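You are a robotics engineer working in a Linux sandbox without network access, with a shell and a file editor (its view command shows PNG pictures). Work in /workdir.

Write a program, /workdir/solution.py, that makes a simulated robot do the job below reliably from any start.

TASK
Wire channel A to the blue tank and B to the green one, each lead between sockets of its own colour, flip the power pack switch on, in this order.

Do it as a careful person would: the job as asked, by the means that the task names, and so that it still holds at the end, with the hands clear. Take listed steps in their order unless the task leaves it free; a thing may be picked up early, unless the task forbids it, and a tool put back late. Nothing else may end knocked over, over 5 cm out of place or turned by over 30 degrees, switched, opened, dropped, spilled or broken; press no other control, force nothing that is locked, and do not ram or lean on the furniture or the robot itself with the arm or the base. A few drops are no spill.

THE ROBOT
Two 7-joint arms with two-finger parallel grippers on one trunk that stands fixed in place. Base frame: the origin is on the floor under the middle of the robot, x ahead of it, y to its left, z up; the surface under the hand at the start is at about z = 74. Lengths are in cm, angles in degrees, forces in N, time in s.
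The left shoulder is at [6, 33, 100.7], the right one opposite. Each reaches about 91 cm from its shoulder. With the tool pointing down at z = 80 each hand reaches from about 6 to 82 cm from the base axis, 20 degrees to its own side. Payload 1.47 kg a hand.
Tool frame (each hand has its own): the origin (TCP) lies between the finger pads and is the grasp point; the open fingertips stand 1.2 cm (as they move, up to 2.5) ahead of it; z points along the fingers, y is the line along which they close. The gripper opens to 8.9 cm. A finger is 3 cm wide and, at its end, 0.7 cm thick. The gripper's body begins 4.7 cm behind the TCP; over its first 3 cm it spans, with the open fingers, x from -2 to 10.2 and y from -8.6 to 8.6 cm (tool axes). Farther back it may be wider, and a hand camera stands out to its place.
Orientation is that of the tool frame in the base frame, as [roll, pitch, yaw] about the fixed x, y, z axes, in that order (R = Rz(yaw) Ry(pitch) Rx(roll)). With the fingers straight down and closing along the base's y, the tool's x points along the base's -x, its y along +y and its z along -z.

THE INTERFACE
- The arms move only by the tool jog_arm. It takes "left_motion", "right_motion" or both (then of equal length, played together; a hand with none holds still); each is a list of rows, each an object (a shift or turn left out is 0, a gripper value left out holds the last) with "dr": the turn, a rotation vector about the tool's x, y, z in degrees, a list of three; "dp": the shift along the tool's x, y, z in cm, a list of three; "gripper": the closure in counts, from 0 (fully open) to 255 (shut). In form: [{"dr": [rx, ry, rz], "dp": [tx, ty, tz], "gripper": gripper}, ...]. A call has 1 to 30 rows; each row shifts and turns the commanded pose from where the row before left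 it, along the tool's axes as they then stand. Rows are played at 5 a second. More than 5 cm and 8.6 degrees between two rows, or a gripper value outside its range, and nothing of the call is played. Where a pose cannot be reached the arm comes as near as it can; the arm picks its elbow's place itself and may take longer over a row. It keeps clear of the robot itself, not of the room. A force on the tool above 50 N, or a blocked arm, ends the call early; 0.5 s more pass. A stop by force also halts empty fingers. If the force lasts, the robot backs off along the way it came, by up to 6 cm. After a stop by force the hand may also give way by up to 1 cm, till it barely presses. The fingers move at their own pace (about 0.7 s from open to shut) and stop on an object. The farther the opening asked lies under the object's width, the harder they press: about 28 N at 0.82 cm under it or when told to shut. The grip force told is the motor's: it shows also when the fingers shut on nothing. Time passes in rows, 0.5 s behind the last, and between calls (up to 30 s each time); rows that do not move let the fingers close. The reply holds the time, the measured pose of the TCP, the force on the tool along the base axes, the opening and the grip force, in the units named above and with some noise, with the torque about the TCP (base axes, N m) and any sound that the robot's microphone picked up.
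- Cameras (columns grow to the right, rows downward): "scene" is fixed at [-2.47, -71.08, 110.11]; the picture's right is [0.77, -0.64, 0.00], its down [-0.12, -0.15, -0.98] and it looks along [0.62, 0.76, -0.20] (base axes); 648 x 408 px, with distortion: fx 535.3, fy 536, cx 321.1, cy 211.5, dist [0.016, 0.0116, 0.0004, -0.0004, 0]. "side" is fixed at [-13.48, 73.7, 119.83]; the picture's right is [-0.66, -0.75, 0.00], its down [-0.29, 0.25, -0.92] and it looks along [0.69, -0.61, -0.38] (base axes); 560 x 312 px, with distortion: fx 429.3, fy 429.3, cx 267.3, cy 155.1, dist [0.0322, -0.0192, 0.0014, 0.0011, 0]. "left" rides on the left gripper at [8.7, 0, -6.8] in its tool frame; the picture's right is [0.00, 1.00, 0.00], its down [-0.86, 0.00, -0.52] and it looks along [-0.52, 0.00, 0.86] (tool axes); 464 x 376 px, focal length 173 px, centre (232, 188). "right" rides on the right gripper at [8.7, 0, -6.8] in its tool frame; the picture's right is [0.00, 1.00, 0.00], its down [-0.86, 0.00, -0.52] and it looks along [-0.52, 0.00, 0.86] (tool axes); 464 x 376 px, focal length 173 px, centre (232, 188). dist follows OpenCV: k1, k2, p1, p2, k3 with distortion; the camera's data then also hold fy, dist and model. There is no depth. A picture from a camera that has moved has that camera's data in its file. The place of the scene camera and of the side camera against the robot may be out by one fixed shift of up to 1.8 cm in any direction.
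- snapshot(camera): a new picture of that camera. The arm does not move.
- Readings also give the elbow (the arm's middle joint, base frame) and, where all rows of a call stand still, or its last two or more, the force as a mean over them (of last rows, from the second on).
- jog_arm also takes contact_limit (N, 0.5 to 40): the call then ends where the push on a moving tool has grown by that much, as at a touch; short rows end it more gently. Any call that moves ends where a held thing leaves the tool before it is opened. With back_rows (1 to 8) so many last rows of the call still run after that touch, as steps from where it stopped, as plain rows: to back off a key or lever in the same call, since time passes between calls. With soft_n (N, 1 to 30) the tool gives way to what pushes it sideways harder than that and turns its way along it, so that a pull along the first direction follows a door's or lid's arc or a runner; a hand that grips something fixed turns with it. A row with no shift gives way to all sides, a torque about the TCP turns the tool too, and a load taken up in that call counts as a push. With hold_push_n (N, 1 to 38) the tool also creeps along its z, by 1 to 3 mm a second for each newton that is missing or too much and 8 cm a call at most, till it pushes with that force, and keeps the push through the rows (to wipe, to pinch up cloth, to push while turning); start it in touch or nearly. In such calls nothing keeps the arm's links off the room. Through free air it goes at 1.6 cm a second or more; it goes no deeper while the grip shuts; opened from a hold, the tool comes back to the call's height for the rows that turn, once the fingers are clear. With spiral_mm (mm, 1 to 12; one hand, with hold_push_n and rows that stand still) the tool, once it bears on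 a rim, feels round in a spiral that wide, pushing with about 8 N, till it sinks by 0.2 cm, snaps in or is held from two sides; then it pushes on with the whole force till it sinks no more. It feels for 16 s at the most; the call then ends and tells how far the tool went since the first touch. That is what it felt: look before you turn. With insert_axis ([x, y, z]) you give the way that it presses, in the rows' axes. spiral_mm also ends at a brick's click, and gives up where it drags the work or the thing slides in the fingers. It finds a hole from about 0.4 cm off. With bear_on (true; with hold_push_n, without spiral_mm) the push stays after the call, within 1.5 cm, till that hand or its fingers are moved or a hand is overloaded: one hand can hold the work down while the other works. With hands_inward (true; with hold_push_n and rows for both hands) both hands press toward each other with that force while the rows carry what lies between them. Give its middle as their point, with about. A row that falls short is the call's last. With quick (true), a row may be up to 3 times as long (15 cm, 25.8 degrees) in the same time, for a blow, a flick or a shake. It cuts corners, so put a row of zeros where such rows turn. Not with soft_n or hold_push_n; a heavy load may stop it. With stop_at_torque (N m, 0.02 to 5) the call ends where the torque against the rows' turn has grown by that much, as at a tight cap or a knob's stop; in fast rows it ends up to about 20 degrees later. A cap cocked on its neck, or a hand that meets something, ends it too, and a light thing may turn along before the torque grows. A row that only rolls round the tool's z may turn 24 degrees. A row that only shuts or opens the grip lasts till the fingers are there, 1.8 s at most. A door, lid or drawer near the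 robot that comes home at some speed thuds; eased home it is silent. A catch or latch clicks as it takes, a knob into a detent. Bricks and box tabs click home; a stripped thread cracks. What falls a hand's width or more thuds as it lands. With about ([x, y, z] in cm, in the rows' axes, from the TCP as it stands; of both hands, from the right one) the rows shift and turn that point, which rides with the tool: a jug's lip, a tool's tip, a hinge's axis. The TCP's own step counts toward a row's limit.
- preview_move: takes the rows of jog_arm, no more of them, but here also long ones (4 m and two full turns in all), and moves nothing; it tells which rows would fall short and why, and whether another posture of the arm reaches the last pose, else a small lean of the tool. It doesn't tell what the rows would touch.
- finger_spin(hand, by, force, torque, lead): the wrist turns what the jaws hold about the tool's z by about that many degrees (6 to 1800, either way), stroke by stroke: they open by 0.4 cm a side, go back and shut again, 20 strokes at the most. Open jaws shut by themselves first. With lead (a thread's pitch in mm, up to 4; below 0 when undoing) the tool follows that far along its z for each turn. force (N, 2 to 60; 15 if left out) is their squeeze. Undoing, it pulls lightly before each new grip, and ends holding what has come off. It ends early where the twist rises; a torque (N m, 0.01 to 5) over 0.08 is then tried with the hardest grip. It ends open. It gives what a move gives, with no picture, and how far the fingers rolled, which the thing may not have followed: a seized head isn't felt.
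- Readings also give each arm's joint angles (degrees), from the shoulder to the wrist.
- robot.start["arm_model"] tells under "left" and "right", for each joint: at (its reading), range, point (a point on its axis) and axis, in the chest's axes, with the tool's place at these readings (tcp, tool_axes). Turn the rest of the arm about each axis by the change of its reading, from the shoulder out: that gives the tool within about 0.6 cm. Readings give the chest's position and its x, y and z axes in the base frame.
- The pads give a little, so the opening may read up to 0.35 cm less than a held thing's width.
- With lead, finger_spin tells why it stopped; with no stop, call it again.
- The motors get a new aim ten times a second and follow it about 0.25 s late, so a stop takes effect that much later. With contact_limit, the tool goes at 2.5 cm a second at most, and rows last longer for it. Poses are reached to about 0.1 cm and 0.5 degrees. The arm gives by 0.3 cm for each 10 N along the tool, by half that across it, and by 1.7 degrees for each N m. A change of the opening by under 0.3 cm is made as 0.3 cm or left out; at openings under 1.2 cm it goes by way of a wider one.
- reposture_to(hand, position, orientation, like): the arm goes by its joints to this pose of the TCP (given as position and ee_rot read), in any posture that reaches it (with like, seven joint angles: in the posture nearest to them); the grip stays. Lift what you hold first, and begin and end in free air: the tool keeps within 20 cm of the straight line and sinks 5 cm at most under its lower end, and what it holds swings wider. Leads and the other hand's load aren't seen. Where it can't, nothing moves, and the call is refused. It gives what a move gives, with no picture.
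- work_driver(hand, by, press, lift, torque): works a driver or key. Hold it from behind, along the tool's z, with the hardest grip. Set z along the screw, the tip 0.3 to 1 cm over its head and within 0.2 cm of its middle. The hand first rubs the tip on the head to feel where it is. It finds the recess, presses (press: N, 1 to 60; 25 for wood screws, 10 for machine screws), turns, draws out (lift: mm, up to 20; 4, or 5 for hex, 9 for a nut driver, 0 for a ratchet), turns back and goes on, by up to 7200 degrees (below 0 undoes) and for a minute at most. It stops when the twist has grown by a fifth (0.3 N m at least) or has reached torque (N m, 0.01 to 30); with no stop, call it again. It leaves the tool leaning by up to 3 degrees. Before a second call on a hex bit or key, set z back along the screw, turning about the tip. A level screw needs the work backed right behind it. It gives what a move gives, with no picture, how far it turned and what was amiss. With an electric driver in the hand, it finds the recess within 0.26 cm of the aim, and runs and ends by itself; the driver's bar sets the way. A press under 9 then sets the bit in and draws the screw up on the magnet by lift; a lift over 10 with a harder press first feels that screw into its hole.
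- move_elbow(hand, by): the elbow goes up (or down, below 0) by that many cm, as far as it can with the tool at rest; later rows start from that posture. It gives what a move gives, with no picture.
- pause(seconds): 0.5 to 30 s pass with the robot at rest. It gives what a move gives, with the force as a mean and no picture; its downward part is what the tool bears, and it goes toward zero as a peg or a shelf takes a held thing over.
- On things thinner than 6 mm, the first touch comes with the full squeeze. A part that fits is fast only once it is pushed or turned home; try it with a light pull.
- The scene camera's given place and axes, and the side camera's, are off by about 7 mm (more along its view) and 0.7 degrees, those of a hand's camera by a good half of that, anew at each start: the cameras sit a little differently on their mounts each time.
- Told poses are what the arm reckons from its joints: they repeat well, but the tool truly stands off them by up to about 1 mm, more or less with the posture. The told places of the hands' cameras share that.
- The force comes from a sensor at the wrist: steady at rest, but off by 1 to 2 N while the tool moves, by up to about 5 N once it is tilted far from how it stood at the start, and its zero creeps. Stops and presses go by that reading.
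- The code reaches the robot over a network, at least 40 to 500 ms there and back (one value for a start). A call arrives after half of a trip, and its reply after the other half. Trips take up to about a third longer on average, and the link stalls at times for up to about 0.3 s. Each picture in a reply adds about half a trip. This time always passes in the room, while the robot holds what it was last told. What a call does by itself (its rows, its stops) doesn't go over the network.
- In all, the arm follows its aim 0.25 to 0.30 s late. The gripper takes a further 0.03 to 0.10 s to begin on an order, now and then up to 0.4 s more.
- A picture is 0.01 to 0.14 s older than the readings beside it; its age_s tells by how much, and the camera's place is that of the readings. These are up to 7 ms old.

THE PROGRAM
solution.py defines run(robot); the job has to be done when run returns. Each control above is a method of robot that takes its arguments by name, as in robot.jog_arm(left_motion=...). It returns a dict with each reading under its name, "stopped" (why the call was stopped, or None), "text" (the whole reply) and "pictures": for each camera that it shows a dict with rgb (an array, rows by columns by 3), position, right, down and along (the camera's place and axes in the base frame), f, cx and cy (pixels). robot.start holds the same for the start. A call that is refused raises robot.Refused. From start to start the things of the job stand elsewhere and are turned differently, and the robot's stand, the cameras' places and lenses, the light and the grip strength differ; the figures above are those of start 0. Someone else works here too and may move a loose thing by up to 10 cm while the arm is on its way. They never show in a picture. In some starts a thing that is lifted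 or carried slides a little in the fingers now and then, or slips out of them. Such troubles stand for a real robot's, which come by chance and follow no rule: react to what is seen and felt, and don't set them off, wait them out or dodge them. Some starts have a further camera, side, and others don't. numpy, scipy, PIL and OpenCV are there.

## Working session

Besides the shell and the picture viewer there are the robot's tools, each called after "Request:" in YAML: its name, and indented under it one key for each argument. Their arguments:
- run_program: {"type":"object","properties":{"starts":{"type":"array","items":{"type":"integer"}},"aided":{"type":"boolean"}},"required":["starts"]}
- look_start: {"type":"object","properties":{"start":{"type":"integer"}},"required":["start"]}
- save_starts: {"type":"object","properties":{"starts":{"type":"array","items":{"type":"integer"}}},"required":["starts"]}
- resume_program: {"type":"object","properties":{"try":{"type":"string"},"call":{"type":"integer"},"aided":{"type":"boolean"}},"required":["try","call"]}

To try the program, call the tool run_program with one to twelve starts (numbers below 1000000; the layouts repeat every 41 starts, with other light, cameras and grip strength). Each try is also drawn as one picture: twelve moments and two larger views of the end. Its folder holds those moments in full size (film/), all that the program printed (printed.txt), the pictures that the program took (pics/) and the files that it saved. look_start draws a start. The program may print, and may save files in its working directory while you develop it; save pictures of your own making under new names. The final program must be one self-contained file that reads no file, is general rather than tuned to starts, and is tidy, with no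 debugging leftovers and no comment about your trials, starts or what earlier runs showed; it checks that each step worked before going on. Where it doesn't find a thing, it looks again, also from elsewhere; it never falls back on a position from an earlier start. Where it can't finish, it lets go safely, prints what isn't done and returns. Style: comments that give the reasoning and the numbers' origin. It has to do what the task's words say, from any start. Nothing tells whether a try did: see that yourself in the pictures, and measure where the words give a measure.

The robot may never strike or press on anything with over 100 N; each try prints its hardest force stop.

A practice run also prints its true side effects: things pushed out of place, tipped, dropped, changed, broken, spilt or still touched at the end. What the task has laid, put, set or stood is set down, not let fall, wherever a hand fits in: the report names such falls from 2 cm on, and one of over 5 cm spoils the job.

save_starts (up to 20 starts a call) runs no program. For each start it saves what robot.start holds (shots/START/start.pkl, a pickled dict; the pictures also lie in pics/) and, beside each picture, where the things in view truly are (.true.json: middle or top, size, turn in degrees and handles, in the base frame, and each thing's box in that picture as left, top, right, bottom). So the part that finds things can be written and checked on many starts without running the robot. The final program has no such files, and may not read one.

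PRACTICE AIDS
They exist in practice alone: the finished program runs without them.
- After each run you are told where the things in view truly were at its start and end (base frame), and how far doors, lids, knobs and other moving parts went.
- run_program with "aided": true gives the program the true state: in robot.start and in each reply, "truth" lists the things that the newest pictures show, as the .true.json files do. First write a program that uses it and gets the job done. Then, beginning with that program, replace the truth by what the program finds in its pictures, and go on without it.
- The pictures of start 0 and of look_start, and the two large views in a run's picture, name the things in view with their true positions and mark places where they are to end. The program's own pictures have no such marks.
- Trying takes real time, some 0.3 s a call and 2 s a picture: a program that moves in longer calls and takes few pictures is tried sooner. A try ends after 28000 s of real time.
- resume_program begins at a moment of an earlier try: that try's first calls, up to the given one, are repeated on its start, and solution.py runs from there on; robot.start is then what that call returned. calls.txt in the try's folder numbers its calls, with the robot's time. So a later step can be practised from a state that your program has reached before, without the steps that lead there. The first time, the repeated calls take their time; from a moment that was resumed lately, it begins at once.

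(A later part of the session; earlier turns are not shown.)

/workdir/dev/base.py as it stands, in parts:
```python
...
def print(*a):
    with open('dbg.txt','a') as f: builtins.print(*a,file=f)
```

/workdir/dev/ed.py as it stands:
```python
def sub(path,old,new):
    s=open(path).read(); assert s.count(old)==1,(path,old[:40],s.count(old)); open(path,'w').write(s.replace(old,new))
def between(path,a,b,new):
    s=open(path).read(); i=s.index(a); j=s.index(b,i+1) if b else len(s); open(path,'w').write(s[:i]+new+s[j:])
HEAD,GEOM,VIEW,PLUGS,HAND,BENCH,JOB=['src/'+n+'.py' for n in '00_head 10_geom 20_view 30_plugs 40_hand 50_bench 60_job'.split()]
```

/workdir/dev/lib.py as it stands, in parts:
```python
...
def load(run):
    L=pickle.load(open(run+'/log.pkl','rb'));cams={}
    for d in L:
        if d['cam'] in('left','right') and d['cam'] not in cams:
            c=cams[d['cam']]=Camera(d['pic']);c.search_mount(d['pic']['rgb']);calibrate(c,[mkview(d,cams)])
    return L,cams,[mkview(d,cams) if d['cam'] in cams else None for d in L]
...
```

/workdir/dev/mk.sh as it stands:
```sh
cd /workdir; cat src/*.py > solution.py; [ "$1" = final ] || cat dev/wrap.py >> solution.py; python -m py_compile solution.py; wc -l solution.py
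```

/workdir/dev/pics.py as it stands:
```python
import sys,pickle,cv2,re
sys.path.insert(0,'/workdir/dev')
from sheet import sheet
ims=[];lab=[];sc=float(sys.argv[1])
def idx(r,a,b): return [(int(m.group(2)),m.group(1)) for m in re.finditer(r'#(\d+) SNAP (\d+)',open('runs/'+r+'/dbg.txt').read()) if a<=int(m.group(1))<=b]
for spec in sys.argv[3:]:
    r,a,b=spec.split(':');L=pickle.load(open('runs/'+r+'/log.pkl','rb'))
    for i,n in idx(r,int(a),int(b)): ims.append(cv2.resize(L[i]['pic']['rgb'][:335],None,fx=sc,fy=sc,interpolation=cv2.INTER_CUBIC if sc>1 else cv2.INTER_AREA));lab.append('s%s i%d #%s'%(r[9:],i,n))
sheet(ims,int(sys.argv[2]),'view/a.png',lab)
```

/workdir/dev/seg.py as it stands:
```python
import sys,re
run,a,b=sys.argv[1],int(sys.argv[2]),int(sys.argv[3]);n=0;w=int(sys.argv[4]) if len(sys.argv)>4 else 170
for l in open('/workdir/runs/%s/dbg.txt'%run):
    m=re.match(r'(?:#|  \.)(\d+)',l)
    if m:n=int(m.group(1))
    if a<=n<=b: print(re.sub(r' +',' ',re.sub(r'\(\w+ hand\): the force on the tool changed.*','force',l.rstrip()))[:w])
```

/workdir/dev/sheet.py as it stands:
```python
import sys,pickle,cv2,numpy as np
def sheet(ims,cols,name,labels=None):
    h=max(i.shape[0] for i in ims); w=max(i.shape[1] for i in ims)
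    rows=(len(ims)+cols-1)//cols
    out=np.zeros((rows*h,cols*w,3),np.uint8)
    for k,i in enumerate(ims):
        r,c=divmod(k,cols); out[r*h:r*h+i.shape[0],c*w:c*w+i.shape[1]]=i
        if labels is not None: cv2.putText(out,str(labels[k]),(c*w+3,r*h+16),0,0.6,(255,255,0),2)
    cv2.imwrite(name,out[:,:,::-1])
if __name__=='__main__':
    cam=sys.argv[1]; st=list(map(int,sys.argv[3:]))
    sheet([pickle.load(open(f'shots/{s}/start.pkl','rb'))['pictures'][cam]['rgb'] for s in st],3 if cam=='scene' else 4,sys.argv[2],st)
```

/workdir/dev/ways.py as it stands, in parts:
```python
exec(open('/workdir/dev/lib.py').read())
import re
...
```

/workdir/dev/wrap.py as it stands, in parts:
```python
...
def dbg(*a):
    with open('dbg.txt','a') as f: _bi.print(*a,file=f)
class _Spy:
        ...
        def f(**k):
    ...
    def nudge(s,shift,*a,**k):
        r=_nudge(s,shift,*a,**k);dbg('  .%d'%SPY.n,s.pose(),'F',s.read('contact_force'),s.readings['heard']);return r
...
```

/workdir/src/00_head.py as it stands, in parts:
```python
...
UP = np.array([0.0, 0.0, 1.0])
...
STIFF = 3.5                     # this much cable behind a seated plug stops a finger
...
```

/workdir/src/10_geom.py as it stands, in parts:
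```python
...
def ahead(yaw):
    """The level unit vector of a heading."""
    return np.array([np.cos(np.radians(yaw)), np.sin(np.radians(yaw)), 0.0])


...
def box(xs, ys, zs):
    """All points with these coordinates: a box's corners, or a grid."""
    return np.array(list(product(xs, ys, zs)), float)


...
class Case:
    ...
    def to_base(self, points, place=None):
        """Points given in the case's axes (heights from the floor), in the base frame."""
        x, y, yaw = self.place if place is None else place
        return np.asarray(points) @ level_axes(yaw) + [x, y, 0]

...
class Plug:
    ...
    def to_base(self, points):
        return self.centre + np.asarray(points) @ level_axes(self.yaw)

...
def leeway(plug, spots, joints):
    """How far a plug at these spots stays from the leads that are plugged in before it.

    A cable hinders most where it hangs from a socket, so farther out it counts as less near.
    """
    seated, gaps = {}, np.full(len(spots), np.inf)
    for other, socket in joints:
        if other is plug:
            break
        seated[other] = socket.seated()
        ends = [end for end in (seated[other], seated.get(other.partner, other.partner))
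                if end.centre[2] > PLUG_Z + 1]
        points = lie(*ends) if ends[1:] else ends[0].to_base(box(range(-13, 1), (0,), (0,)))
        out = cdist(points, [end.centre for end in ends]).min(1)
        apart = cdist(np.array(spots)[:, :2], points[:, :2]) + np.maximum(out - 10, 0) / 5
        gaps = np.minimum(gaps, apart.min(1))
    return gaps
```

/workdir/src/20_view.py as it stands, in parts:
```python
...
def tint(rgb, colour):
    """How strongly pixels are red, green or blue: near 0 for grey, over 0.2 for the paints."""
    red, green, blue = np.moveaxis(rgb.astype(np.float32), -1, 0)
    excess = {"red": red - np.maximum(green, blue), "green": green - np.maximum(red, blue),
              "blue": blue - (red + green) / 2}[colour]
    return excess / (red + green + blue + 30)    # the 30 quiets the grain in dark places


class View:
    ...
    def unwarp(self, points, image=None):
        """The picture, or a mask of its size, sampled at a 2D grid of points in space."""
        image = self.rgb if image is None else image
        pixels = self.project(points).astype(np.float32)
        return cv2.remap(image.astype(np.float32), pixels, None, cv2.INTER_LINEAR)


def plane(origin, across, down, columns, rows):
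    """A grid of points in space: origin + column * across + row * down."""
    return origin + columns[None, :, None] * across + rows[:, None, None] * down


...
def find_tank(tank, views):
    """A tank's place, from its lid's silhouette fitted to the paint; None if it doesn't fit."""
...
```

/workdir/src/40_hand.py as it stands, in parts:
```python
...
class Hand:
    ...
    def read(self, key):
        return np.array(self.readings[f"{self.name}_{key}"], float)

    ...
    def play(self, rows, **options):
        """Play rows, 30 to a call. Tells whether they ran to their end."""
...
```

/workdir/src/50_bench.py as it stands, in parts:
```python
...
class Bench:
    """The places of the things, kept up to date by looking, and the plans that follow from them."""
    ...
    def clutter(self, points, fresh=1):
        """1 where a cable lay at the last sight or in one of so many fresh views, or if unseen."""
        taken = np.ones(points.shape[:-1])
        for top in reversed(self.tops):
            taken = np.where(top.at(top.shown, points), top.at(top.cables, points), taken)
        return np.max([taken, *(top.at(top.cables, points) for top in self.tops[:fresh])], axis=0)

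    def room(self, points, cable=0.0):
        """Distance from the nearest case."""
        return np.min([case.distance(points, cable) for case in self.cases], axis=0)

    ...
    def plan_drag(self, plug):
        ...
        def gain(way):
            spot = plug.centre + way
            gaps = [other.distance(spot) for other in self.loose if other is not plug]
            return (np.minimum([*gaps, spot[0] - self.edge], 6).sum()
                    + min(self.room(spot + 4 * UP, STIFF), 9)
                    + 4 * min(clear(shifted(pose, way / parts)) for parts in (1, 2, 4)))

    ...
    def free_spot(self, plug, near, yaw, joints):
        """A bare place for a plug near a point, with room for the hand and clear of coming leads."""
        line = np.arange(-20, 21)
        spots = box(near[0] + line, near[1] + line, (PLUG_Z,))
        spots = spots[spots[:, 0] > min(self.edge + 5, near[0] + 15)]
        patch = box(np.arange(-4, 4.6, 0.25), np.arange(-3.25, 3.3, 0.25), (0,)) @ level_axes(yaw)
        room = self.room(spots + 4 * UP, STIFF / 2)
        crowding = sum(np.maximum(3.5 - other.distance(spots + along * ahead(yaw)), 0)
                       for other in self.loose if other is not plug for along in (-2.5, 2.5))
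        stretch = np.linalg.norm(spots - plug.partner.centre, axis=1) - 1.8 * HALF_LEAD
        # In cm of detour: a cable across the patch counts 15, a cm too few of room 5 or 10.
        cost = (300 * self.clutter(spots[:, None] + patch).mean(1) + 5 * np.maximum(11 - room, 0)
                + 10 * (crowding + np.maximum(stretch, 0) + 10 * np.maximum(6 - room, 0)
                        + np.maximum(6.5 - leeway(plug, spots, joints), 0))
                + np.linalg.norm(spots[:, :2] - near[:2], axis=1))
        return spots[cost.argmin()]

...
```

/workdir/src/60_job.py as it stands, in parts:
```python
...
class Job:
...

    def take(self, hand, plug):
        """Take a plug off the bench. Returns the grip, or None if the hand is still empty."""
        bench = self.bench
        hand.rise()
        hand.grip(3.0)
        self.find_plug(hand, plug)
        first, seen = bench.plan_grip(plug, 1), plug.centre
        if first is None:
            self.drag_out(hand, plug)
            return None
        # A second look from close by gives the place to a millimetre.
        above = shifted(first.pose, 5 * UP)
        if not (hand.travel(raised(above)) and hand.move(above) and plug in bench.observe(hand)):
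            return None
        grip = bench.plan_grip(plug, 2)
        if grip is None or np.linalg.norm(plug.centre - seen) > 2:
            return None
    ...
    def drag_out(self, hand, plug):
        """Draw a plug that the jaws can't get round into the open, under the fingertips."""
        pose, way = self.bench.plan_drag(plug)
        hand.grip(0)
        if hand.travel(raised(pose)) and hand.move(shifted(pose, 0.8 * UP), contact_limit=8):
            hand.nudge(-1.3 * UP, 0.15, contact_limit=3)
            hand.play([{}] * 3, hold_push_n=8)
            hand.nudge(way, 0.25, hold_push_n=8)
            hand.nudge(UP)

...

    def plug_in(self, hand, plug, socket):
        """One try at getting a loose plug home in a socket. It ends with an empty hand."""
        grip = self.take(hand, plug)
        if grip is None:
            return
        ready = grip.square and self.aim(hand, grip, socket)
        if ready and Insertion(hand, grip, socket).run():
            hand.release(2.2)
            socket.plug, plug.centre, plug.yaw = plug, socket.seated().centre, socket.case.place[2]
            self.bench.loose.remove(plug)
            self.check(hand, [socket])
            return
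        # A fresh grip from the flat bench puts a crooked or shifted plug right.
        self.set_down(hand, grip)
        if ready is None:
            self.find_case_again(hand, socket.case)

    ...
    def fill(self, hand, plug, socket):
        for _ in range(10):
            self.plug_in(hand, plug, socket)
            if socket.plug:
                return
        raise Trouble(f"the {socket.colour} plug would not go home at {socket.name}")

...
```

```bash
cd /workdir && python dev/seg.py 027_start51 229 250 200 | grep -vE "observe|travel|rise"; grep -E "^#(191|247) " runs/027_start51/dbg.txt; python dev/pics.py 0.66 5 027_start51:50:53 027_start51:68:70 027_start51:90:92 027_start51:113:115 027_start51:136:138 027_start51:155:160 027_start51:192:195 027_start51:229:231 027_start51:240:242 027_start51:251:252
```

```text
== plan_grip [<red [57.03 11.36] -72> 1] -> None
>> drag_out [<red [57.03 11.36] -72>]
== plan_drag [<red [57.03 11.36] -72>] -> [[ 56.81 9.96 75.2 220. 0. 0. ] [-3.83 -3.21 0. ]]
#231 t418/840 jog l take/drag_out/grip [42.47, 11.79, 90.06] [-179.9, -10.1, -31.0] F [-0.3, 0.4, 0.2] op 0.0 [ 88 -19 -57 142 -25 41 18]
#233 t427/848 jog l take/drag_out/move [56.83, 9.98, 78.62] [180.0, 0.4, -139.9] F [0.0, -0.2, 2.1] op 0.0 [ 155 -50 -120 104 -52 58 -83]
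#234 t429/854 jog l drag_out/nudge/nudge [56.84, 9.98, 77.53] [179.9, 0.3, -139.9] F [-0.1, -0.1, 0.8] op 0.0 [ 156 -52 -121 104 -53 57 -83] stopped in row 9 force
 .234 [ 56.85 9.99 75.03 -139.9 -0.1 -0.3 ] F [-0.1 -0.1 0.8]
#235 t431/858 jog l take/drag_out [56.93, 9.96, 76.97] [-179.9, 0.5, -139.8] F [-0.5, 0.4, 6.6] op 0.0 [ 156 -52 -122 104 -54 57 -82]
 .236 [ 53.25 6.94 73.95 -139.8 0. -0.5 ] F [2.3 3.1 7. ]
 .237 [ 52.96 6.69 74.62 -139.9 0. -0.4 ] F [-0.4 0.2 0.2]
== drag_out -> None
== take -> None
>> take [<red [57.03 11.36] -72>]
#239 t443/872 jog l plug_in/take/grip [52.92, 6.78, 90.02] [-180.0, 0.4, -139.9] F [-0.2, 0.2, 0.0] op 3.0 [ 150 -41 -106 105 -43 69 -82]
== plan_grip [<red [53.48 10.95] -15> 1] -> None
>> drag_out [<red [53.48 10.95] -15>]
== plan_drag [<red [53.48 10.95] -15>] -> [[ 53.6 10.26 75.2 100. 0. 0. ] [-3.83 -3.21 0. ]]
#242 t459/892 jog l take/drag_out/grip [55.39, 16.46, 89.9] [179.9, -10.0, -71.6] F [-0.5, 0.3, 0.1] op 0.0 [ 130 -29 -108 117 -25 50 -38]
#244 t470/901 jog l take/drag_out/move [53.57, 10.31, 78.49] [180.0, -0.2, 99.9] F [-0.3, 0.1, 0.3] op 0.0 [ 164 -35 -135 113 -35 46 149]
#245 t472/911 jog l drag_out/nudge/nudge [53.57, 10.25, 77.64] [180.0, -0.1, 99.9] F [-0.4, 0.3, 1.0] op 0.0 [ 164 -36 -136 113 -36 45 150] stopped in row 9 force
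 .245 [53.57 10.25 75.14 99.9 0. 0.1 ] F [-0.4 0.3 1. ]
#246 t473/912 jog l take/drag_out [53.58, 10.24, 77.63] [179.9, -0.2, 99.9] F [-3.7, 2.6, 9.1] op 0.0 [ 164 -36 -136 113 -36 45 150]
#247 t476/924 jog l drag_out/nudge/nudge [52.31, 9.05, 77.66] [179.5, -0.2, 100.1] F [-0.2, 0.1, 0.4] op 0.0 [ 165 -36 -135 115 -37 44 152] stopped in row 11 (left hand): the force on the tool passed 
 .247 [ 52.33 9.06 75.16 100.1 -0.5 0.2 ] F [-0.2 0.1 0.4]
 .248 [ 52.31 9.02 76.19 100.1 -0.6 0.1 ] F [-0.3 0.2 0.1]
== drag_out -> None
== take -> None
>> take [<red [53.48 10.95] -15>]
#250 t483/935 jog l plug_in/take/grip [52.3, 9.08, 89.98] [179.4, -0.1, 100.1] F [-0.3, 0.1, 0.2] op 3.0 [ 156 -23 -123 111 -23 58 144]
#191 t356/741 jog l plug_in/check/travel/move [48.7, 12.39, 89.95] [-180.0, -10.2, 10.7] F [-0.2, 0.1, 0.0] op 2.2 [ 55   1 -27 130  -9  41  45]  thud
#247 t476/924 jog l drag_out/nudge/nudge [52.31, 9.05, 77.66] [179.5, -0.2, 100.1] F [-0.2, 0.1, 0.4] op 0.0 [ 165  -36 -135  115  -37   44  152] stopped in row 11 (left hand): the force on the tool passed its limit at 50 N (the readings are from after the stop); the commanded pose is now the measured one 
```

View /workdir/view/a.png

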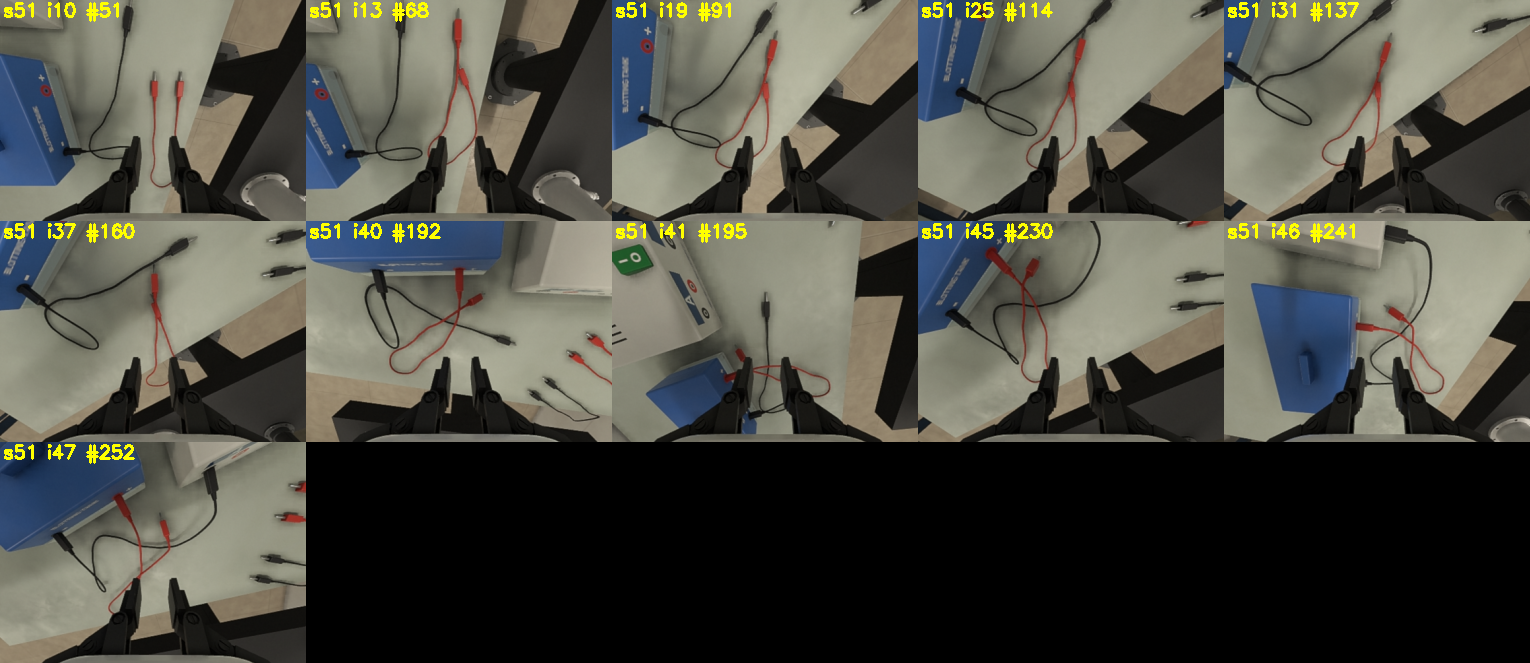

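```bash
cd /workdir && python dev/seg.py 027_start43 163 192 125 | grep -vE "observe|travel|rise|plan_|SNAP|draw_out|jog"| sed 's/ g 2[0-9.]*//'; echo; python dev/seg.py 027_start43 326 352 125 | grep -vE "observe|travel|rise|plan_|SNAP|draw_out|jog" | sed 's/ g 2[0-9.]*//'; grep -E "== align" runs/027_start43/dbg.txt;  python dev/pics.py 0.9 3 027_start43:164:167 027_start43:327:330 027_start43:23:25
```

```text
 .164 [ 32.8 22.87 74.64 -147.8 -0. 10.1 ] F [0.1 0. 0.3]
== take -> <grip [ 32.8 22.86 74.39 -147.8 -0. 10.1 ] 3.0 True [ 0.2 -0. 2.32]>
== align [<A red [58. 10.57 6.09]>] -> True
== slide_in_hand [<grip [ 32.8 22.86 74.39 -147.8 -0. 10.1 ] 3.0 True [ 0.2 -0. 2.32]>] -> 0.12
>> run []
 .169 [53.88 13.1 78.56 6.1 0. 9.9 ] F [-0.1 0. 0.1]
 .170 enter pin [-0.12 -0. -0.01] F [ 0.3 -0. -0.1] M [1. 5. 0.] [6.1 0. 9.9] in 0.22 [0 0]
 .171 enter pin [ 0.03 0.03 -0. ] F [-0.3 0. -0.1] M [1. 2. 1.] [6.1 0. 9.9] in 0.22 [0 0]
 .172 enter pin [0.03 0.03 0. ] F [-5.6 0.5 2.2] M [5. 2. 3.] [6. 0.1 9.7] in 0.22 [0 0]
 .173 enter pin [0.03 0.03 0.01] F [-10. 2.1 4.6] M [3. 2. 1.] [6. 0.2 9.6] in 0.22 [0 0]
 .176 [53.86 13.11 78.6 6.13 0.3 5.7 ] F [-0.1 -0.2 -0.2]
 .177 enter pin [-0.12 0.07 -0.23] F [0.1 0.1 0.4] M [-2. 4. -0.] [6.1 0.3 5.8] in 0.22 [0 0]
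 .178 enter pin [-0.04 -0.01 -0.26] F [-2.2 0. 0.5] M [-2. 3. -0.] [6. 0.3 5.6] in 0.22 [0 0]
 .179 enter pin [-0.04 -0. -0.27] F [-5.7 0.5 2.3] M [-0. 2. 0.] [5.9 0.4 5.5] in 0.22 [0 0]
 .180 enter pin [-0.04 -0.07 -0.38] F [-9. 1. 3.] M [-2. 0. -1.] [5.9 0.4 5.2] in 0.22 [0 0]
 .183 [53.84 12.97 78.59 6.1 0.39 14.2 ] F [ 0. -0.2 -0.1]
 .184 enter pin [-0.22 -0.09 0.23] F [-0.2 -0.1 0.2] M [ 1. -2. 0.] [ 6. 0.4 14.2] in 0.22 [0 0]
 .185 enter pin [ 0.04 -0.05 0.23] F [-0.1 -0.1 -0.1] M [ 1. -2. 0.] [ 6.1 0.4 14.2] in 0.22 [0 0]
 .186 enter pin [0.24 0.01 0.15] F [-1.3 1.5 -0.7] M [-0. -7. -1.] [ 6.2 0.5 14.1] in 0.22 [0 0]
 .187 enter pin [0.37 0.04 0.13] F [-2. 1.5 -1.9] M [ 3. -0. 1.] [ 6.1 0.5 13.9] in 0.22 [0 0]
 .188 enter pin [0.42 0.04 0.13] F [-5.8 2.3 1.4] M [5. 0. 1.] [ 6.1 0.5 14. ] in 0.22 [0 0]
 .189 enter pin [0.49 0.04 0.15] F [-9.9 3.2 3.5] M [ 2. 4. -1.] [ 6. 0.6 13.9] in 0.22 [0 0]
 .190 enter pin [0.53 0.03 0.12] F [-12.6 3.4 4.3] M [3. 2. 0.] [ 5.9 0.6 13.7] in 0.22 [0 0]
 .191 enter pin [0.72 0.04 0.12] F [-10.2 1.7 4. ] M [ 1. 3. -2.] [ 5.8 0.3 13.1] in 0.00 [1. 0.]
 .192 centre pin [0.89 0.04 0.12] F [-6.3 0.3 1.4] M [-1. 0. -2.] [ 5.9 0.3 12. ] in 0.00 [1 0]

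 .326 [ 41.87 2.74 74.68 130.86 -0.2 10.1 ] F [-0.3 0.3 -0.2]
== take -> <grip [ 41.8 2.79 74.4 130.76 -0.2 10.1 ] 3.0 True [ 0.27 -0. 2.34]>
== align [<B black [57.95 10.68 6.49]>] -> True
== slide_in_hand [<grip [ 41.8 2.79 74.4 130.76 -0.2 10.1 ] 3.0 True [ 0.27 -0. 2.34]>] -> 0.00
>> run []
 .331 [54.46 7.33 78.58 6.65 -0.3 10.2 ] F [ 0.2 -0.1 0. ]
 .332 enter pin [-0.15 -0.02 -0.01] F [-0. -0.1 -0. ] M [1. 1. 0.] [ 6.6 -0.3 10.2] in 0.22 [0 0]
 .333 enter pin [-0.04 -0.01 -0.01] F [-3. -0.3 1.4] M [ 0. -4. -1.] [ 6.6 -0.3 10.1] in 0.22 [0 0]
 .334 enter pin [-0.04 -0.01 -0. ] F [-6.9 -0.8 2.8] M [-4. -3. -3.] [ 6.6 -0.3 9.9] in 0.22 [0 0]
 .337 [54.51 7.33 78.53 6.2 -0. 5.3 ] F [ 0.2 -0.1 0. ]
 .338 enter pin [-0.09 -0.02 -0.39] F [-1.1 -0.2 -0.1] M [ 2. -7. 1.] [ 6.2 -0.1 5.3] in 0.22 [0 0]
 .339 enter pin [-0.1 -0.02 -0.39] F [-4.7 -0.7 0.4] M [ 3. -3. -0.] [ 6.2 -0.1 5. ] in 0.22 [0 0]
 .340 enter pin [-0.09 0.02 -0.44] F [-10. -1.6 2.5] M [ 2. -3. -0.] [ 6.2 -0.1 4.8] in 0.22 [0 0]
 .343 [54.44 7.48 78.61 6.5 0. 14.5 ] F [ 0.1 -0.1 -0.2]
 .344 enter pin [-0.18 0.04 0.25] F [ 0.1 -0. 0. ] M [1. 2. 1.] [ 6.4 0. 14.5] in 0.22 [0 0]
 .345 enter pin [-0. 0.01 0.24] F [-0.3 -0.1 -0.6] M [2. 4. 1.] [ 6.4 -0. 14.4] in 0.22 [0 0]
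 .346 enter pin [ 0.23 -0.01 0.12] F [-0.4 -2. -2.3] M [7. 1. 4.] [ 6.5 0.1 14.4] in 0.22 [0 0]
 .347 enter pin [ 0.38 -0. 0.13] F [-1.7 -1.9 -1.7] M [1. 2. 1.] [ 6.6 0.1 14.3] in 0.22 [0 0]
 .348 enter pin [ 0.49 -0.01 0.1 ] F [-6.6 -3.6 1.6] M [4. 5. 2.] [ 6.6 0.1 14.3] in 0.22 [0 0]
 .349 enter pin [ 0.69 -0.03 0.11] F [-5.6 -2.3 1.2] M [ 1. 3. -1.] [ 6.6 0.2 14.3] in 0.22 [0 0]
 .350 enter pin [ 0.87 -0.02 0.09] F [-5.5 -1.7 1.2] M [-4. 4. -0.] [ 6.7 0.2 14.3] in 0.22 [0 0]
 .351 centre pin [ 0.92 -0.03 0.09] F [-5.5 -1.6 1.7] M [2. 4. 1.] [ 6.8 0.1 13.4] in 0.00 [1 0]
 .352 centre pin [ 0.92 -0.03 0.08] F [-5.5 -1. 1.3] M [-1. -8. -3.] [ 6.8 0.3 12.6] in 0.00 [1 0]
== align [<blue black [57.18 35.6  -1.22]>] -> True
== align [<blue black [57.19 35.6  -1.22]>] -> True
== align [<blue red [57.33 35.69 -1.62]>] -> True
== align [<A black [57.88 10.59  6.09]>] -> True
== align [<A red [58.   10.57  6.09]>] -> True
== align [<green red [ 60.77 -15.47 -10.11]>] -> True
== align [<green black [ 60.8  -15.44  -9.91]>] -> True
== align [<B red [57.94 10.64  6.49]>] -> True
== align [<B black [57.95 10.68  6.49]>] -> True
```

View /workdir/view/a.png

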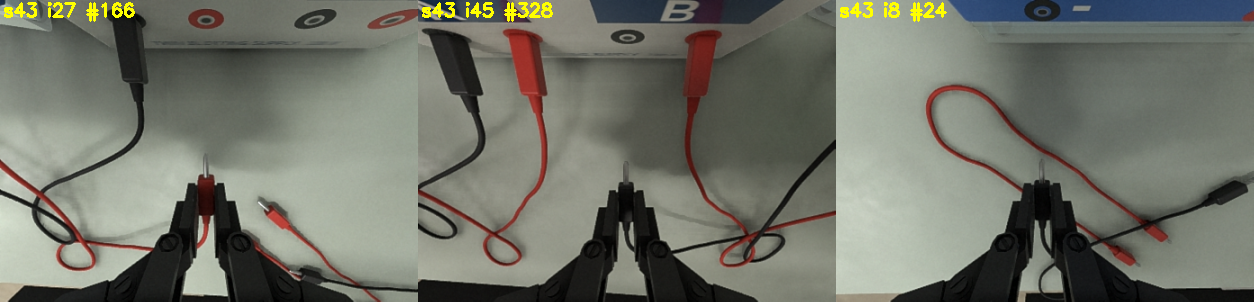

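```bash
cd /workdir && cat > dev/bias.py <<'EOF'
import re,glob,sys,numpy as np
A=[]
for run in sorted(sum((glob.glob('runs/'+a+'*') for a in sys.argv[1:]),[])):
    T=open(run+'/dbg.txt').read();o=[]
    for m in re.finditer(r'== align \[<(\w+) (\w+)[^\n]*True\n== slide[^\n]*-> (\S+)\n[^\n]*\n>> run(.*?)== run',T,re.S):
        R=[(l.split()[1],[np.array(x.split(),float) for x in re.findall(r'\[(.*?)\]',l)[:4]]) for l in m.group(4).split('\n') if ' pin ' in l]
        c=[v[0][1:]+.02*v[1][1:] for w,v in R if w=='centre'][:8];e=[v for w,v in R if w=='enter'][:2]
        tl=[v[3][2] for w,v in R if w=='centre'][-1]
        o.append([*np.mean(c,0),*np.mean([v[0][1:] for v in e],0),tl,m.group(1) in 'AB',m.group(2)=='red',m.group(1) in('B','green')])
    o=np.array(o);A+=list(o);print(run[5:].ljust(12),'z',(o[:,1]*100).round().astype(int),'y',(o[:,0]*100).round().astype(int))
A=np.array(A);np.set_printoptions(precision=3,suppress=True)
for n,k in(('tank',A[:,5]==0),('pack',A[:,5]==1),('black',A[:,6]==0),('red',A[:,6]==1),('left',A[:,7]==0),('right',A[:,7]==1)):print(n,A[k,:5].mean(0),A[k,:5].std(0))
print(np.corrcoef(A[:,1],A[:,4])[0,1])
EOF
python dev/bias.py 024 025 027; sed -n '/^def align/,$p' src/20_view.py
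```

```text
024_start0   z [ 6  0  6 -8  2  1  2 -2] y [ 1 -1  1 -1 -3 -4 -5 -3]
024_start1   z [ 2  8  4  8 -1 -1  2  0] y [-2  1  4  4  1  3 -1  5]
024_start3   z [  1   0  -3 -11   0  -2 -13   1] y [-1  1  1  2 -3 -3 -1 -2]
024_start5   z [-2  3  1 -1  1  3  1 -1] y [3 2 1 1 1 0 5 4]
024_start7   z [-1  3 -2  0 -1  0 -5  0] y [ 3  5  0  4 -2 -5  0  0]
024_start8   z [ 1  0  0 -2  1  1 -1  3] y [ 0 -1  1 -2 -2  1 -1 -1]
025_start11  z [  1   0  -2   4   2   3   0 -15] y [-2  2  0  1 -2 -2 -5  1]
025_start12  z [ 2  2 -8  3  0  6 -2 -3] y [ 6  5  3  9  3 -1  2  2]
025_start14  z [ 0 -4  0 -3 -1  0 -5  1] y [ 1  2 -2  2 -1  1 -2  2]
025_start15  z [ 2  1 -4  3  0 -2  0  1] y [-3 -3 -2  0  1  4  3  4]
025_start16  z [5 2] y [4 0]
025_start18  z [ 4  2  3  2 -2 -3  0 -1] y [ 4  0  2  3  0 -2 -1 -1]
025_start19  z [ 1 -1 -1 -1  3 -8  4] y [ 2  2 -1  2  4  1 -2]
def align(view, socket):
    """Correct a case's place by an empty socket's ring. Tells whether the view shows it."""
    case, before = socket.case, socket.case.place
    # Seen steeply from above, a ring that stands a little farther off seems far higher up.
    for farther in (0, 1, -0.8, 2.2):
        case.place = before + farther * ahead(before[2])
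        pixel = find_ring(view, socket, 2.0)
        if pixel is not None:
            mouth = view.drop(pixel, SOCKET_Z)
            yaw = find_heading(view, socket, mouth)
            case.place = np.r_[(mouth - socket.left * ahead(yaw + 90))[:2], yaw]
            return True
    case.place = before
    return False


def calibrate(camera, views, cases=()):
    """Fit a camera's mount, and the cases' places, to its open-handed views.

    The fingers fix the mount's shift. Rings seen from several sides fix its turn.
    """
    for reach in (1.2, 0.5):
        edges = [camera.finger_edges(view.rgb) for view in views]
        rings = [(view, socket, find_ring(view, socket, reach))
                 for view in views for case in cases for socket in case.sockets]
        rings = [ring for ring in rings if ring[2] is not None]
        before = np.array([case.place for case in cases]).reshape(-1, 3)

        def misfit(values):
            camera.error, bloom, places = values[:6].copy(), values[6], values[7:].reshape(-1, 3)
            for case, place in zip(cases, places):
                case.place = place.copy()
            pixels, normals = camera.finger_outline()
            # Each term is divided by its scatter; bloom is how far light eats into dark edges.
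            return np.concatenate(
                [(((pixels - found) * normals).sum(1) + bloom)[sound] / 0.4
                 for found, sound in edges]
                + [(view.project(socket.mouth()) - pixel) / 0.4 for view, socket, pixel in rings]
                + [camera.error[3:] / 0.3, [bloom / 0.15], ((places - before) / [1, 1, 3]).ravel()])

        misfit(least_squares(misfit, np.r_[camera.error, 0, before.ravel()], loss="soft_l1").x)

Traceback (most recent call last):
  File "/workdir/dev/bias.py", line 10, in <module>
    o=np.array(o);A+=list(o);print(run[5:].ljust(12),'z',(o[:,1]*100).round().astype(int),'y',(o[:,0]*100).round().astype(int))
                                                          ~^^^^^
IndexError: too many indices for array: array is 1-dimensional, but 2 were indexed
```

```bash
cd /workdir && sed -i 's/^    o=np.array(o);A/    if not o: continue\n    o=np.array(o);A/' dev/bias.py && python dev/bias.py 024 025 027 | tail -16
```

```text
027_start16  z [-1  2  2  0  3 -1 -1  2] y [ 0  0  1  0  0  3 -3  1]
027_start19  z [-9 -2 -5 -1  4 -9 -1 -1] y [ 1  0 -3 -1 -3 -1 -4 -2]
027_start43  z [-1 -7 -5 13 -4 -7  1 13] y [ 5  1  5  5 -1 -2 -3 -6]
027_start45  z [ 2  5  1  0  1 -1  1  0] y [ 1 -5  4  2  0  0 -1  2]
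027_start47  z [-18   6  -7   1   3  -1  -9  -8] y [1 3 2 3 2 2 3 0]
027_start51  z [-7  1 -1 -3  0  2  2 -1] y [-2  2  4  2 -1  3 -1  3]
027_start54  z [-1  3 -2  1  0  0  2 -2] y [-3 -2  0 -2  6  2  4  5]
027_start58  z [-1  1  0 -2  5 -3  7  4] y [ 0  1  5  4  4  2  4 -1]
027_start9   z [-2  2  1  0  1  1  3  1] y [ 0 -7 -1  2  0  3 -1 -2]
tank [ 0.004  0.001  0.    -0.011  9.078] [0.025 0.037 0.042 0.035 0.923]
pack [ 0.008 -0.004  0.    -0.01   8.858] [0.027 0.044 0.038 0.042 1.153]
black [ 0.006 -0.007 -0.    -0.016  8.921] [0.026 0.042 0.039 0.042 1.243]
red [ 0.006  0.003  0.    -0.006  9.019] [0.026 0.039 0.04  0.034 0.802]
left [ 0.011 -0.001 -0.006 -0.012  8.953] [0.025 0.042 0.044 0.042 0.896]
right [ 0.001 -0.002  0.006 -0.01   8.987] [0.026 0.039 0.034 0.035 1.186]
0.6839508033457042
```

```bash
cd /workdir && cat > /tmp/e.py <<'EOF'
exec(open('dev/ed.py').read())
sub(GEOM,'range(-13, 1)','range(-9, 1)')
sub(BENCH,'''            return (np.minimum([*gaps, spot[0] - self.edge], 6).sum()
                    + min(self.room(spot + 4 * UP, STIFF), 9)
''','''            swept = plane(plug.centre, ahead(plug.yaw), way,
                          np.arange(-1.5, 3.2, 0.1), np.arange(0.1, 1.5, 0.02))
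            return (np.minimum([*gaps, spot[0] - self.edge], 6).sum()
                    + min(self.room(spot + 4 * UP, STIFF), 9) - 40 * self.clutter(swept).mean()
''')
sub(BENCH,'for along in (-2.5, 2.5))','for along in (-10, -6, -2.5, 2.5))')
sub(JOB,'''            hand.play([{}] * 3, hold_push_n=8)
            hand.nudge(way, 0.25, hold_push_n=8)
''','''            hand.nudge(-0.22 * UP)      # the arm gives 0.03 cm a newton: a press of 7 N
            hand.nudge(way, 0.25, contact_limit=12)
''')
sub(JOB,'''    def take(self, hand, plug):
        """Take a plug off the bench. Returns the grip, or None if the hand is still empty."""
''','''    def take(self, hand, plug, square=False):
        """Take a plug off the bench. Returns the grip, or None if the hand is still empty.

        A plug that allows no grip, or no square one if that is asked for, is only dragged.
        """
''')
sub(JOB,'        if first is None:\n','        if first is None or (square and not first.square):\n')
sub(JOB,'''    def plug_in(self, hand, plug, socket):
        """One try at getting a loose plug home in a socket. It ends with an empty hand."""
        grip = self.take(hand, plug)
        if grip is None:
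            return
''','''    def plug_in(self, hand, grip, socket):
        """One try at getting a held plug home in a socket. It ends with an empty hand."""
        plug = grip.plug
''')
sub(JOB,'''        for _ in range(10):
            self.plug_in(hand, plug, socket)
''','''        """Get a plug home. One that lies badly is lifted aside and dragged aside by turns."""
        for attempt in range(12):
            if grip := self.take(hand, plug, square=attempt % 2 == 1):
                self.plug_in(hand, grip, socket)
''')
EOF
python /tmp/e.py && sh dev/mk.sh && sed -n '1,/^def find_tank/p' src/20_view.py
```

```text
1523 solution.py
# ---------------------------------------------------------------- pictures

# The hand camera as specified: its place, and the columns right, down and along.
CAMERA_PLACE = np.array([8.65, 0.0, -6.8])
CAMERA_AXES = Rotation.from_euler("xyz", [-31.15, 0, 90], degrees=True).as_matrix()

# Straight pieces of one open finger's outline (tool frame), with a count of samples.
# Walking along them in the picture, the dark finger is on the right.
FINGER_EDGES = [((1.499, -5.211, 0.201), (1.513, -5.194, 0.950), 6),
                ((1.455, -5.020, 1.118), (1.454, -4.720, 1.118), 3),
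                ((1.100, -4.492, 1.142), (-1.100, -4.492, 1.133), 12),
                ((-1.380, -4.432, 0.799), (-1.412, -4.446, -2.001), 16),
                ((1.050, -6.969, -4.244), (1.018, -6.372, -3.613), 12)]


class Camera:
    """A hand's pinhole camera. error is its mount's shift and turn, in its own axes."""

    def __init__(self, picture):
        self.focal = picture["f"]
        self.centre = np.array([picture["cx"], picture["cy"]]) - 0.5    # in pixel indices
        self.error = np.zeros(6)

    def mount(self):
        turn = Rotation.from_rotvec(self.error[3:], degrees=True).as_matrix()
        return CAMERA_PLACE + CAMERA_AXES @ self.error[:3], CAMERA_AXES @ turn

    def project(self, points):
        """Pixels of points given in the tool frame."""
        place, axes = self.mount()
        seen = (points - place) @ axes
        return self.focal * seen[..., :2] / np.maximum(seen[..., 2:], 0.5) + self.centre

    def finger_outline(self, shifts=0.0):
        """Pixels on both open fingers' outlines, and the outward normals there."""
        points = np.concatenate([np.linspace(a, b, n) for a, b, n in FINGER_EDGES])
        ways = np.concatenate([[np.subtract(b, a)] * n for a, b, n in FINGER_EDGES])
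        points = np.r_[points, points * [1, -1, 1]] - shifts
        pixels = self.project(points)
        ways = self.project(points + 0.01 * np.r_[ways, ways * [-1, 1, -1]]) - pixels
        ways /= np.linalg.norm(ways, axis=-1, keepdims=True)
        return pixels, ways[..., ::-1] * [1, -1]

    def search_mount(self, rgb):
        """Shift the mount to where the fingers' outline has most contrast, coarse to fine."""
        grey = np.log(rgb.max(2) + np.float32(20))
        for step, count, reach in ((0.15, 12, 3.0), (0.04, 5, 1.5)):
            smooth = cv2.GaussianBlur(grey, (0, 0), reach / 2)
            line = step * np.arange(-count, count + 1)
            shifts = box(line, line, line)
            pixels, normals = self.finger_outline((shifts @ CAMERA_AXES.T)[:, None])
            outside, inside = (sample(smooth, pixels + s * normals) for s in (reach, -reach))
            self.error[:3] += shifts[np.minimum(outside - inside, 1.0).mean(1).argmax()]

    def finger_edges(self, rgb):
        """The outline as seen, to a fraction of a pixel, and which samples are sound."""
        pixels, normals = self.finger_outline()
        steps = np.arange(-4, 4.01, 0.25)
        lines = pixels[:, None] + steps[:, None] * normals[:, None]
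        grey = cv2.GaussianBlur(rgb.mean(2), (0, 0), 0.7)
        slope = np.gradient(sample(grey, lines, order=3), axis=1)
        weight = np.clip(slope - slope.max(1, keepdims=True) / 2, 1e-9, None)
        found = pixels + (weight @ steps / weight.sum(1))[:, None] * normals
        return found, (slope.max(1) > 2) & within(rgb, pixels, 4)


def sample(image, pixels, order=1):
    return map_coordinates(image, [pixels[..., 1], pixels[..., 0]], order=order, mode="nearest")


def within(image, pixels, margin=0):
    size = np.array(image.shape[1::-1])
    return ((pixels >= margin) & (pixels <= size - 1 - margin)).all(-1)


def disc(diameter):
    size = int(diameter) | 1
    return cv2.getStructuringElement(cv2.MORPH_ELLIPSE, (size, size))


def tint(rgb, colour):
    """How strongly pixels are red, green or blue: near 0 for grey, over 0.2 for the paints."""
    red, green, blue = np.moveaxis(rgb.astype(np.float32), -1, 0)
    excess = {"red": red - np.maximum(green, blue), "green": green - np.maximum(red, blue),
              "blue": blue - (red + green) / 2}[colour]
    return excess / (red + green + blue + 30)    # the 30 quiets the grain in dark places


class View:
    """A hand camera's picture, with the tool's frame at that moment."""

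    def __init__(self, camera, rgb, tcp, axes, opening):
        self.camera, self.rgb, self.tcp, self.axes, self.opening = camera, rgb, tcp, axes, opening

    def eye(self):
        return self.tcp + self.axes @ self.camera.mount()[0]

    def project(self, points):
        return self.camera.project((points - self.tcp) @ self.axes)

    def drop(self, pixels, z):
        """Where the rays through these pixels meet the level plane at height z."""
        flat = (np.asarray(pixels, float) - self.camera.centre) / self.camera.focal
        rays = np.insert(flat, 2, 1.0, axis=-1) @ (self.axes @ self.camera.mount()[1]).T
        eye = self.eye()
        return eye + rays * (z - eye[2]) / np.minimum(rays[..., 2:], -0.05)

    def clear(self):
        """Mask of the pixels that the gripper does not cover."""
        mask = np.ones(self.rgb.shape[:2], np.uint8)
        for part in gripper_parts(self.opening):
            outline = self.camera.project(part).round().astype(np.int32)
            cv2.fillConvexPoly(mask, cv2.convexHull(outline), 0)
        return cv2.erode(mask, disc(5), borderValue=0)

    def unwarp(self, points, image=None):
        """The picture, or a mask of its size, sampled at a 2D grid of points in space."""
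        image = self.rgb if image is None else image
        pixels = self.project(points).astype(np.float32)
        return cv2.remap(image.astype(np.float32), pixels, None, cv2.INTER_LINEAR)


def plane(origin, across, down, columns, rows):
    """A grid of points in space: origin + column * across + row * down."""
    return origin + columns[None, :, None] * across + rows[:, None, None] * down


# ---------------------------------------------------------------- finding the cases

def paint_edge(view, colour):
    """Pixels on the edge of the largest patch of a paint, but not where something cuts it off."""
    mask = (tint(cv2.GaussianBlur(view.rgb, (0, 0), 0.8), colour) > 0.11).astype(np.uint8)
    mask = cv2.morphologyEx(cv2.morphologyEx(mask, cv2.MORPH_CLOSE, disc(7)),    # cables, letters
                            cv2.MORPH_OPEN, disc(7))
    contours = cv2.findContours(mask, cv2.RETR_EXTERNAL, cv2.CHAIN_APPROX_NONE)[0]
    pixels = max(contours, key=cv2.contourArea, default=np.zeros((0, 1, 2), int))[:, 0]
    return pixels[sample(cv2.erode(view.clear(), disc(3)), pixels, order=0) > 0]


def find_tank(tank, views):
```

```bash
cd /workdir && python dev/seg.py 024_start5 0 11 150 | grep -E "find_cases|SNAP"; python dev/pics.py 0.8 3 024_start5:2:2 024_start5:6:6 024_start5:10:10; cat dev/lib.py | head -40
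```

```text
#1 SNAP 0 left survey
#2 SNAP 1 right survey
#4 SNAP 2 left survey/look_from
#6 SNAP 3 right survey/look_from
== find_cases [[] [<pack [ 64.11 9.09 -10.33]> <blue [69.67 33.29 17.99]> <green [ 64.94 -17.35 -14.27]>]] -> True
#8 SNAP 4 left survey/look_from
#10 SNAP 5 right survey/look_from
import glob,pickle,json,time,sys,os
exec(''.join(open(f).read() for f in sorted(glob.glob('/workdir/src/*.py'))))
sys.path.insert(0,'/workdir/dev')
from sheet import sheet
np.set_printoptions(precision=2,suppress=True,linewidth=200)
def mkview(d,cams):
    h=d['cam'];return View(cams[h],d['pic']['rgb'],np.array(d[h+'_position']),Rotation.from_euler('xyz',d[h+'_ee_rot'],degrees=True).as_matrix(),d[h+'_opening'])
def load(run):
    L=pickle.load(open(run+'/log.pkl','rb'));cams={}
    for d in L:
        if d['cam'] in('left','right') and d['cam'] not in cams:
            c=cams[d['cam']]=Camera(d['pic']);c.search_mount(d['pic']['rgb']);calibrate(c,[mkview(d,cams)])
    return L,cams,[mkview(d,cams) if d['cam'] in cams else None for d in L]
def mkcases():
    C=[Case('blue',(12.2,21.4,9.4)),Case('pack',(18,21,9.2)),Case('green',(12.2,21.4,9.4))]
    for c in C[::2]: c.sockets=[Socket(c,c.name,'black',6),Socket(c,c.name,'red',-6)]
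    c=C[1];c.sockets=[Socket(c,n,k,l) for n,k,l in(('A','black',7.1),('A','red',2.9),('B','black',-2.9),('B','red',-7.1))]
    return C
def trueplace(name,tr):
    T={t['name']:t for t in tr}
    if name=='pack':
        t=T['power pack switch'];yaw=np.degrees(np.arctan2(-t['axis'][0],t['axis'][1]));return np.r_[(t['centre']-2.3*ahead(yaw))[:2],yaw]
    t=T.get(name+' blotting tank')
    return np.r_[(t['centre']-6.1*ahead(t['yaw']+90))[:2],t['yaw']+90] if t else None
def trueplugs(tr):
    ends=[np.array(q) for t in tr if 'corners' in t for q in t['corners']];out=[]
    for t in tr:
        if 'plug' in t['name'] and ends:
            c=np.array(t['centre']);e=min(ends,key=lambda q:abs(np.linalg.norm(q-c)-2.65));u=(c-e)/np.linalg.norm(c-e)
            ok=abs(np.linalg.norm(c-e)-2.65)<0.2
            out.append(Plug(t['name'].split()[0],c-0.35*u*ok,np.degrees(np.arctan2(u[1],u[0])) if ok else np.nan))
    return out
```

View /workdir/view/a.png

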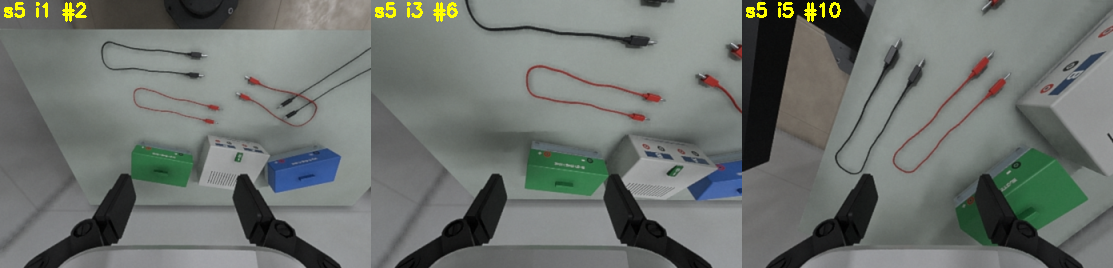

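```bash
cd /workdir && cat > /tmp/t.py <<'EOF'
exec(open('/workdir/dev/lib.py').read())
import re
from multiprocessing import Pool
src=open('src/20_view.py').read();f=src[src.index('def paint_edge'):src.index('def find_tank')]
def one(run):
    T=open(run+'/dbg.txt').read();L,cams,V=load(run);b=Bench();o=[]
    for t in b.tanks:
        m=re.search(r'== align \[<%s \w+ \[(.*?)\]>\] -> True'%t.name,T)
        if not m: continue
        true=np.array(m.group(1).split(),float);v=V[2+(t.name=='green')]
        ti=tint(cv2.GaussianBlur(v.rgb,(0,0),.8),t.name)
        val=[np.median(v.unwarp(t.to_base(box(x,np.arange(-9,9.),z),true)[None],ti)) for x,z in(((2,3,9),(83.4,)),((0,),(79,82)),((0,),(76,77)),((-2,-1),(74,)))]
        e=[]
        for th in(.11,.14,.17):
            exec(f.replace('0.11',str(th)),globals());p=find_tank(t,V[2:4]);e.append(9.9 if p is None else np.linalg.norm((p-true)[:2]))
        o+=[np.array(val),np.round(e,1)]
    return run[5:],o
with Pool(4) as P:
    for r,o in P.map(one,sorted(glob.glob('runs/02[457]_*'))): print(r.ljust(12),*o)
EOF
python /tmp/t.py
```

```text
024_start0   [ 0.23  0.21  0.02 -0.01] [0.1 0.3 9.9] [ 0.17  0.17 -0.01  0.01] [0.6 0.8 9.9]
024_start1   [ 0.21  0.2   0.   -0.03] [0.3 0.5 9.9] [0.18 0.19 0.01 0.  ] [0.3 0.4 9.9]
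024_start3   [ 0.17  0.17 -0.03 -0.05] [0.5 9.9 9.9] [0.2  0.17 0.01 0.01] [0.4 9.9 9.9]
024_start5   [ 0.21  0.23  0.01 -0.01] [0.3 0.5 0.7] [ 0.16  0.16 -0.01  0.02] [2.3 9.9 9.9]
024_start7   [ 0.2   0.18 -0.01 -0.03] [9.9 9.9 9.9] [0.17 0.18 0.02 0.01] [0.5 9.9 9.9]
024_start8   [ 0.23  0.23  0.02 -0.01] [0.4 0.6 0.7] [ 0.17  0.15 -0.01  0.02] [9.9 9.9 9.9]
025_start11  [ 0.23  0.22  0.03 -0.  ] [0.4 0.6 9.9] [ 0.17  0.17 -0.    0.02] [9.9 9.9 9.9]
025_start12  [ 0.22  0.2   0.   -0.01] [0.5 0.7 9.9] [0.17 0.17 0.01 0.03] [1.1 9.9 9.9]
025_start14  [ 0.24  0.23  0.02 -0.  ] [0.5 0.9 1.2] [0.18 0.17 0.01 0.01] [0.5 9.9 9.9]
025_start15  [ 0.23  0.18  0.   -0.02] [0.5 9.9 9.9] [0.17 0.19 0.02 0.01] [0.1 0.4 9.9]
025_start16  [ 0.23  0.2   0.01 -0.01] [0.4 9.9 9.9]
025_start18  [ 0.23  0.23  0.02 -0.01] [0.6 0.7 0.9] [ 0.16  0.16 -0.    0.01] [0.6 9.9 9.9]
025_start19  [0.23 0.22 0.03 0.  ] [0.3 0.5 9.9] [0.17 0.18 0.01 0.02] [0.3 9.9 9.9]
025_start9   [ 0.2   0.19  0.   -0.03] [0.4 0.6 9.9]
027_start16  [ 0.23  0.2   0.01 -0.01] [0.3 9.9 9.9] [0.15 0.16 0.01 0.01] [0.8 9.9 9.9]
027_start19  [0.23 0.22 0.03 0.  ] [0.3 0.5 9.9] [0.17 0.18 0.01 0.02] [0.4 9.9 9.9]
027_start43  [ 0.23  0.22  0.   -0.01] [0.6 0.8 9.9] [0.19 0.18 0.01 0.01] [0.4 0.6 9.9]
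027_start45  [ 0.23  0.22  0.01 -0.01] [0.3 0.5 0.7] [ 0.17  0.16 -0.    0.02] [0.5 9.9 9.9]
027_start47  [ 0.2   0.18 -0.02 -0.04] [0.4 0.6 9.9] [ 0.2   0.21  0.01 -0.01] [1.1 1.4 2. ]
027_start51  [ 0.2   0.18 -0.01 -0.04] [0.6 9.9 9.9] [ 0.2   0.19  0.   -0.01] [0.8 1.1 1.4]
027_start54  [ 0.2   0.19 -0.01 -0.03] [0.4 0.6 9.9] [ 0.2   0.21  0.01 -0.  ] [0.5 0.6 9.9]
027_start58  [ 0.23  0.19  0.   -0.01] [0.5 9.9 9.9] [0.18 0.18 0.01 0.02] [0.4 9.9 9.9]
027_start9   [ 0.2   0.19  0.   -0.03] [0.4 9.9 9.9] [0.19 0.19 0.02 0.01] [0.6 0.8 9.9]
```

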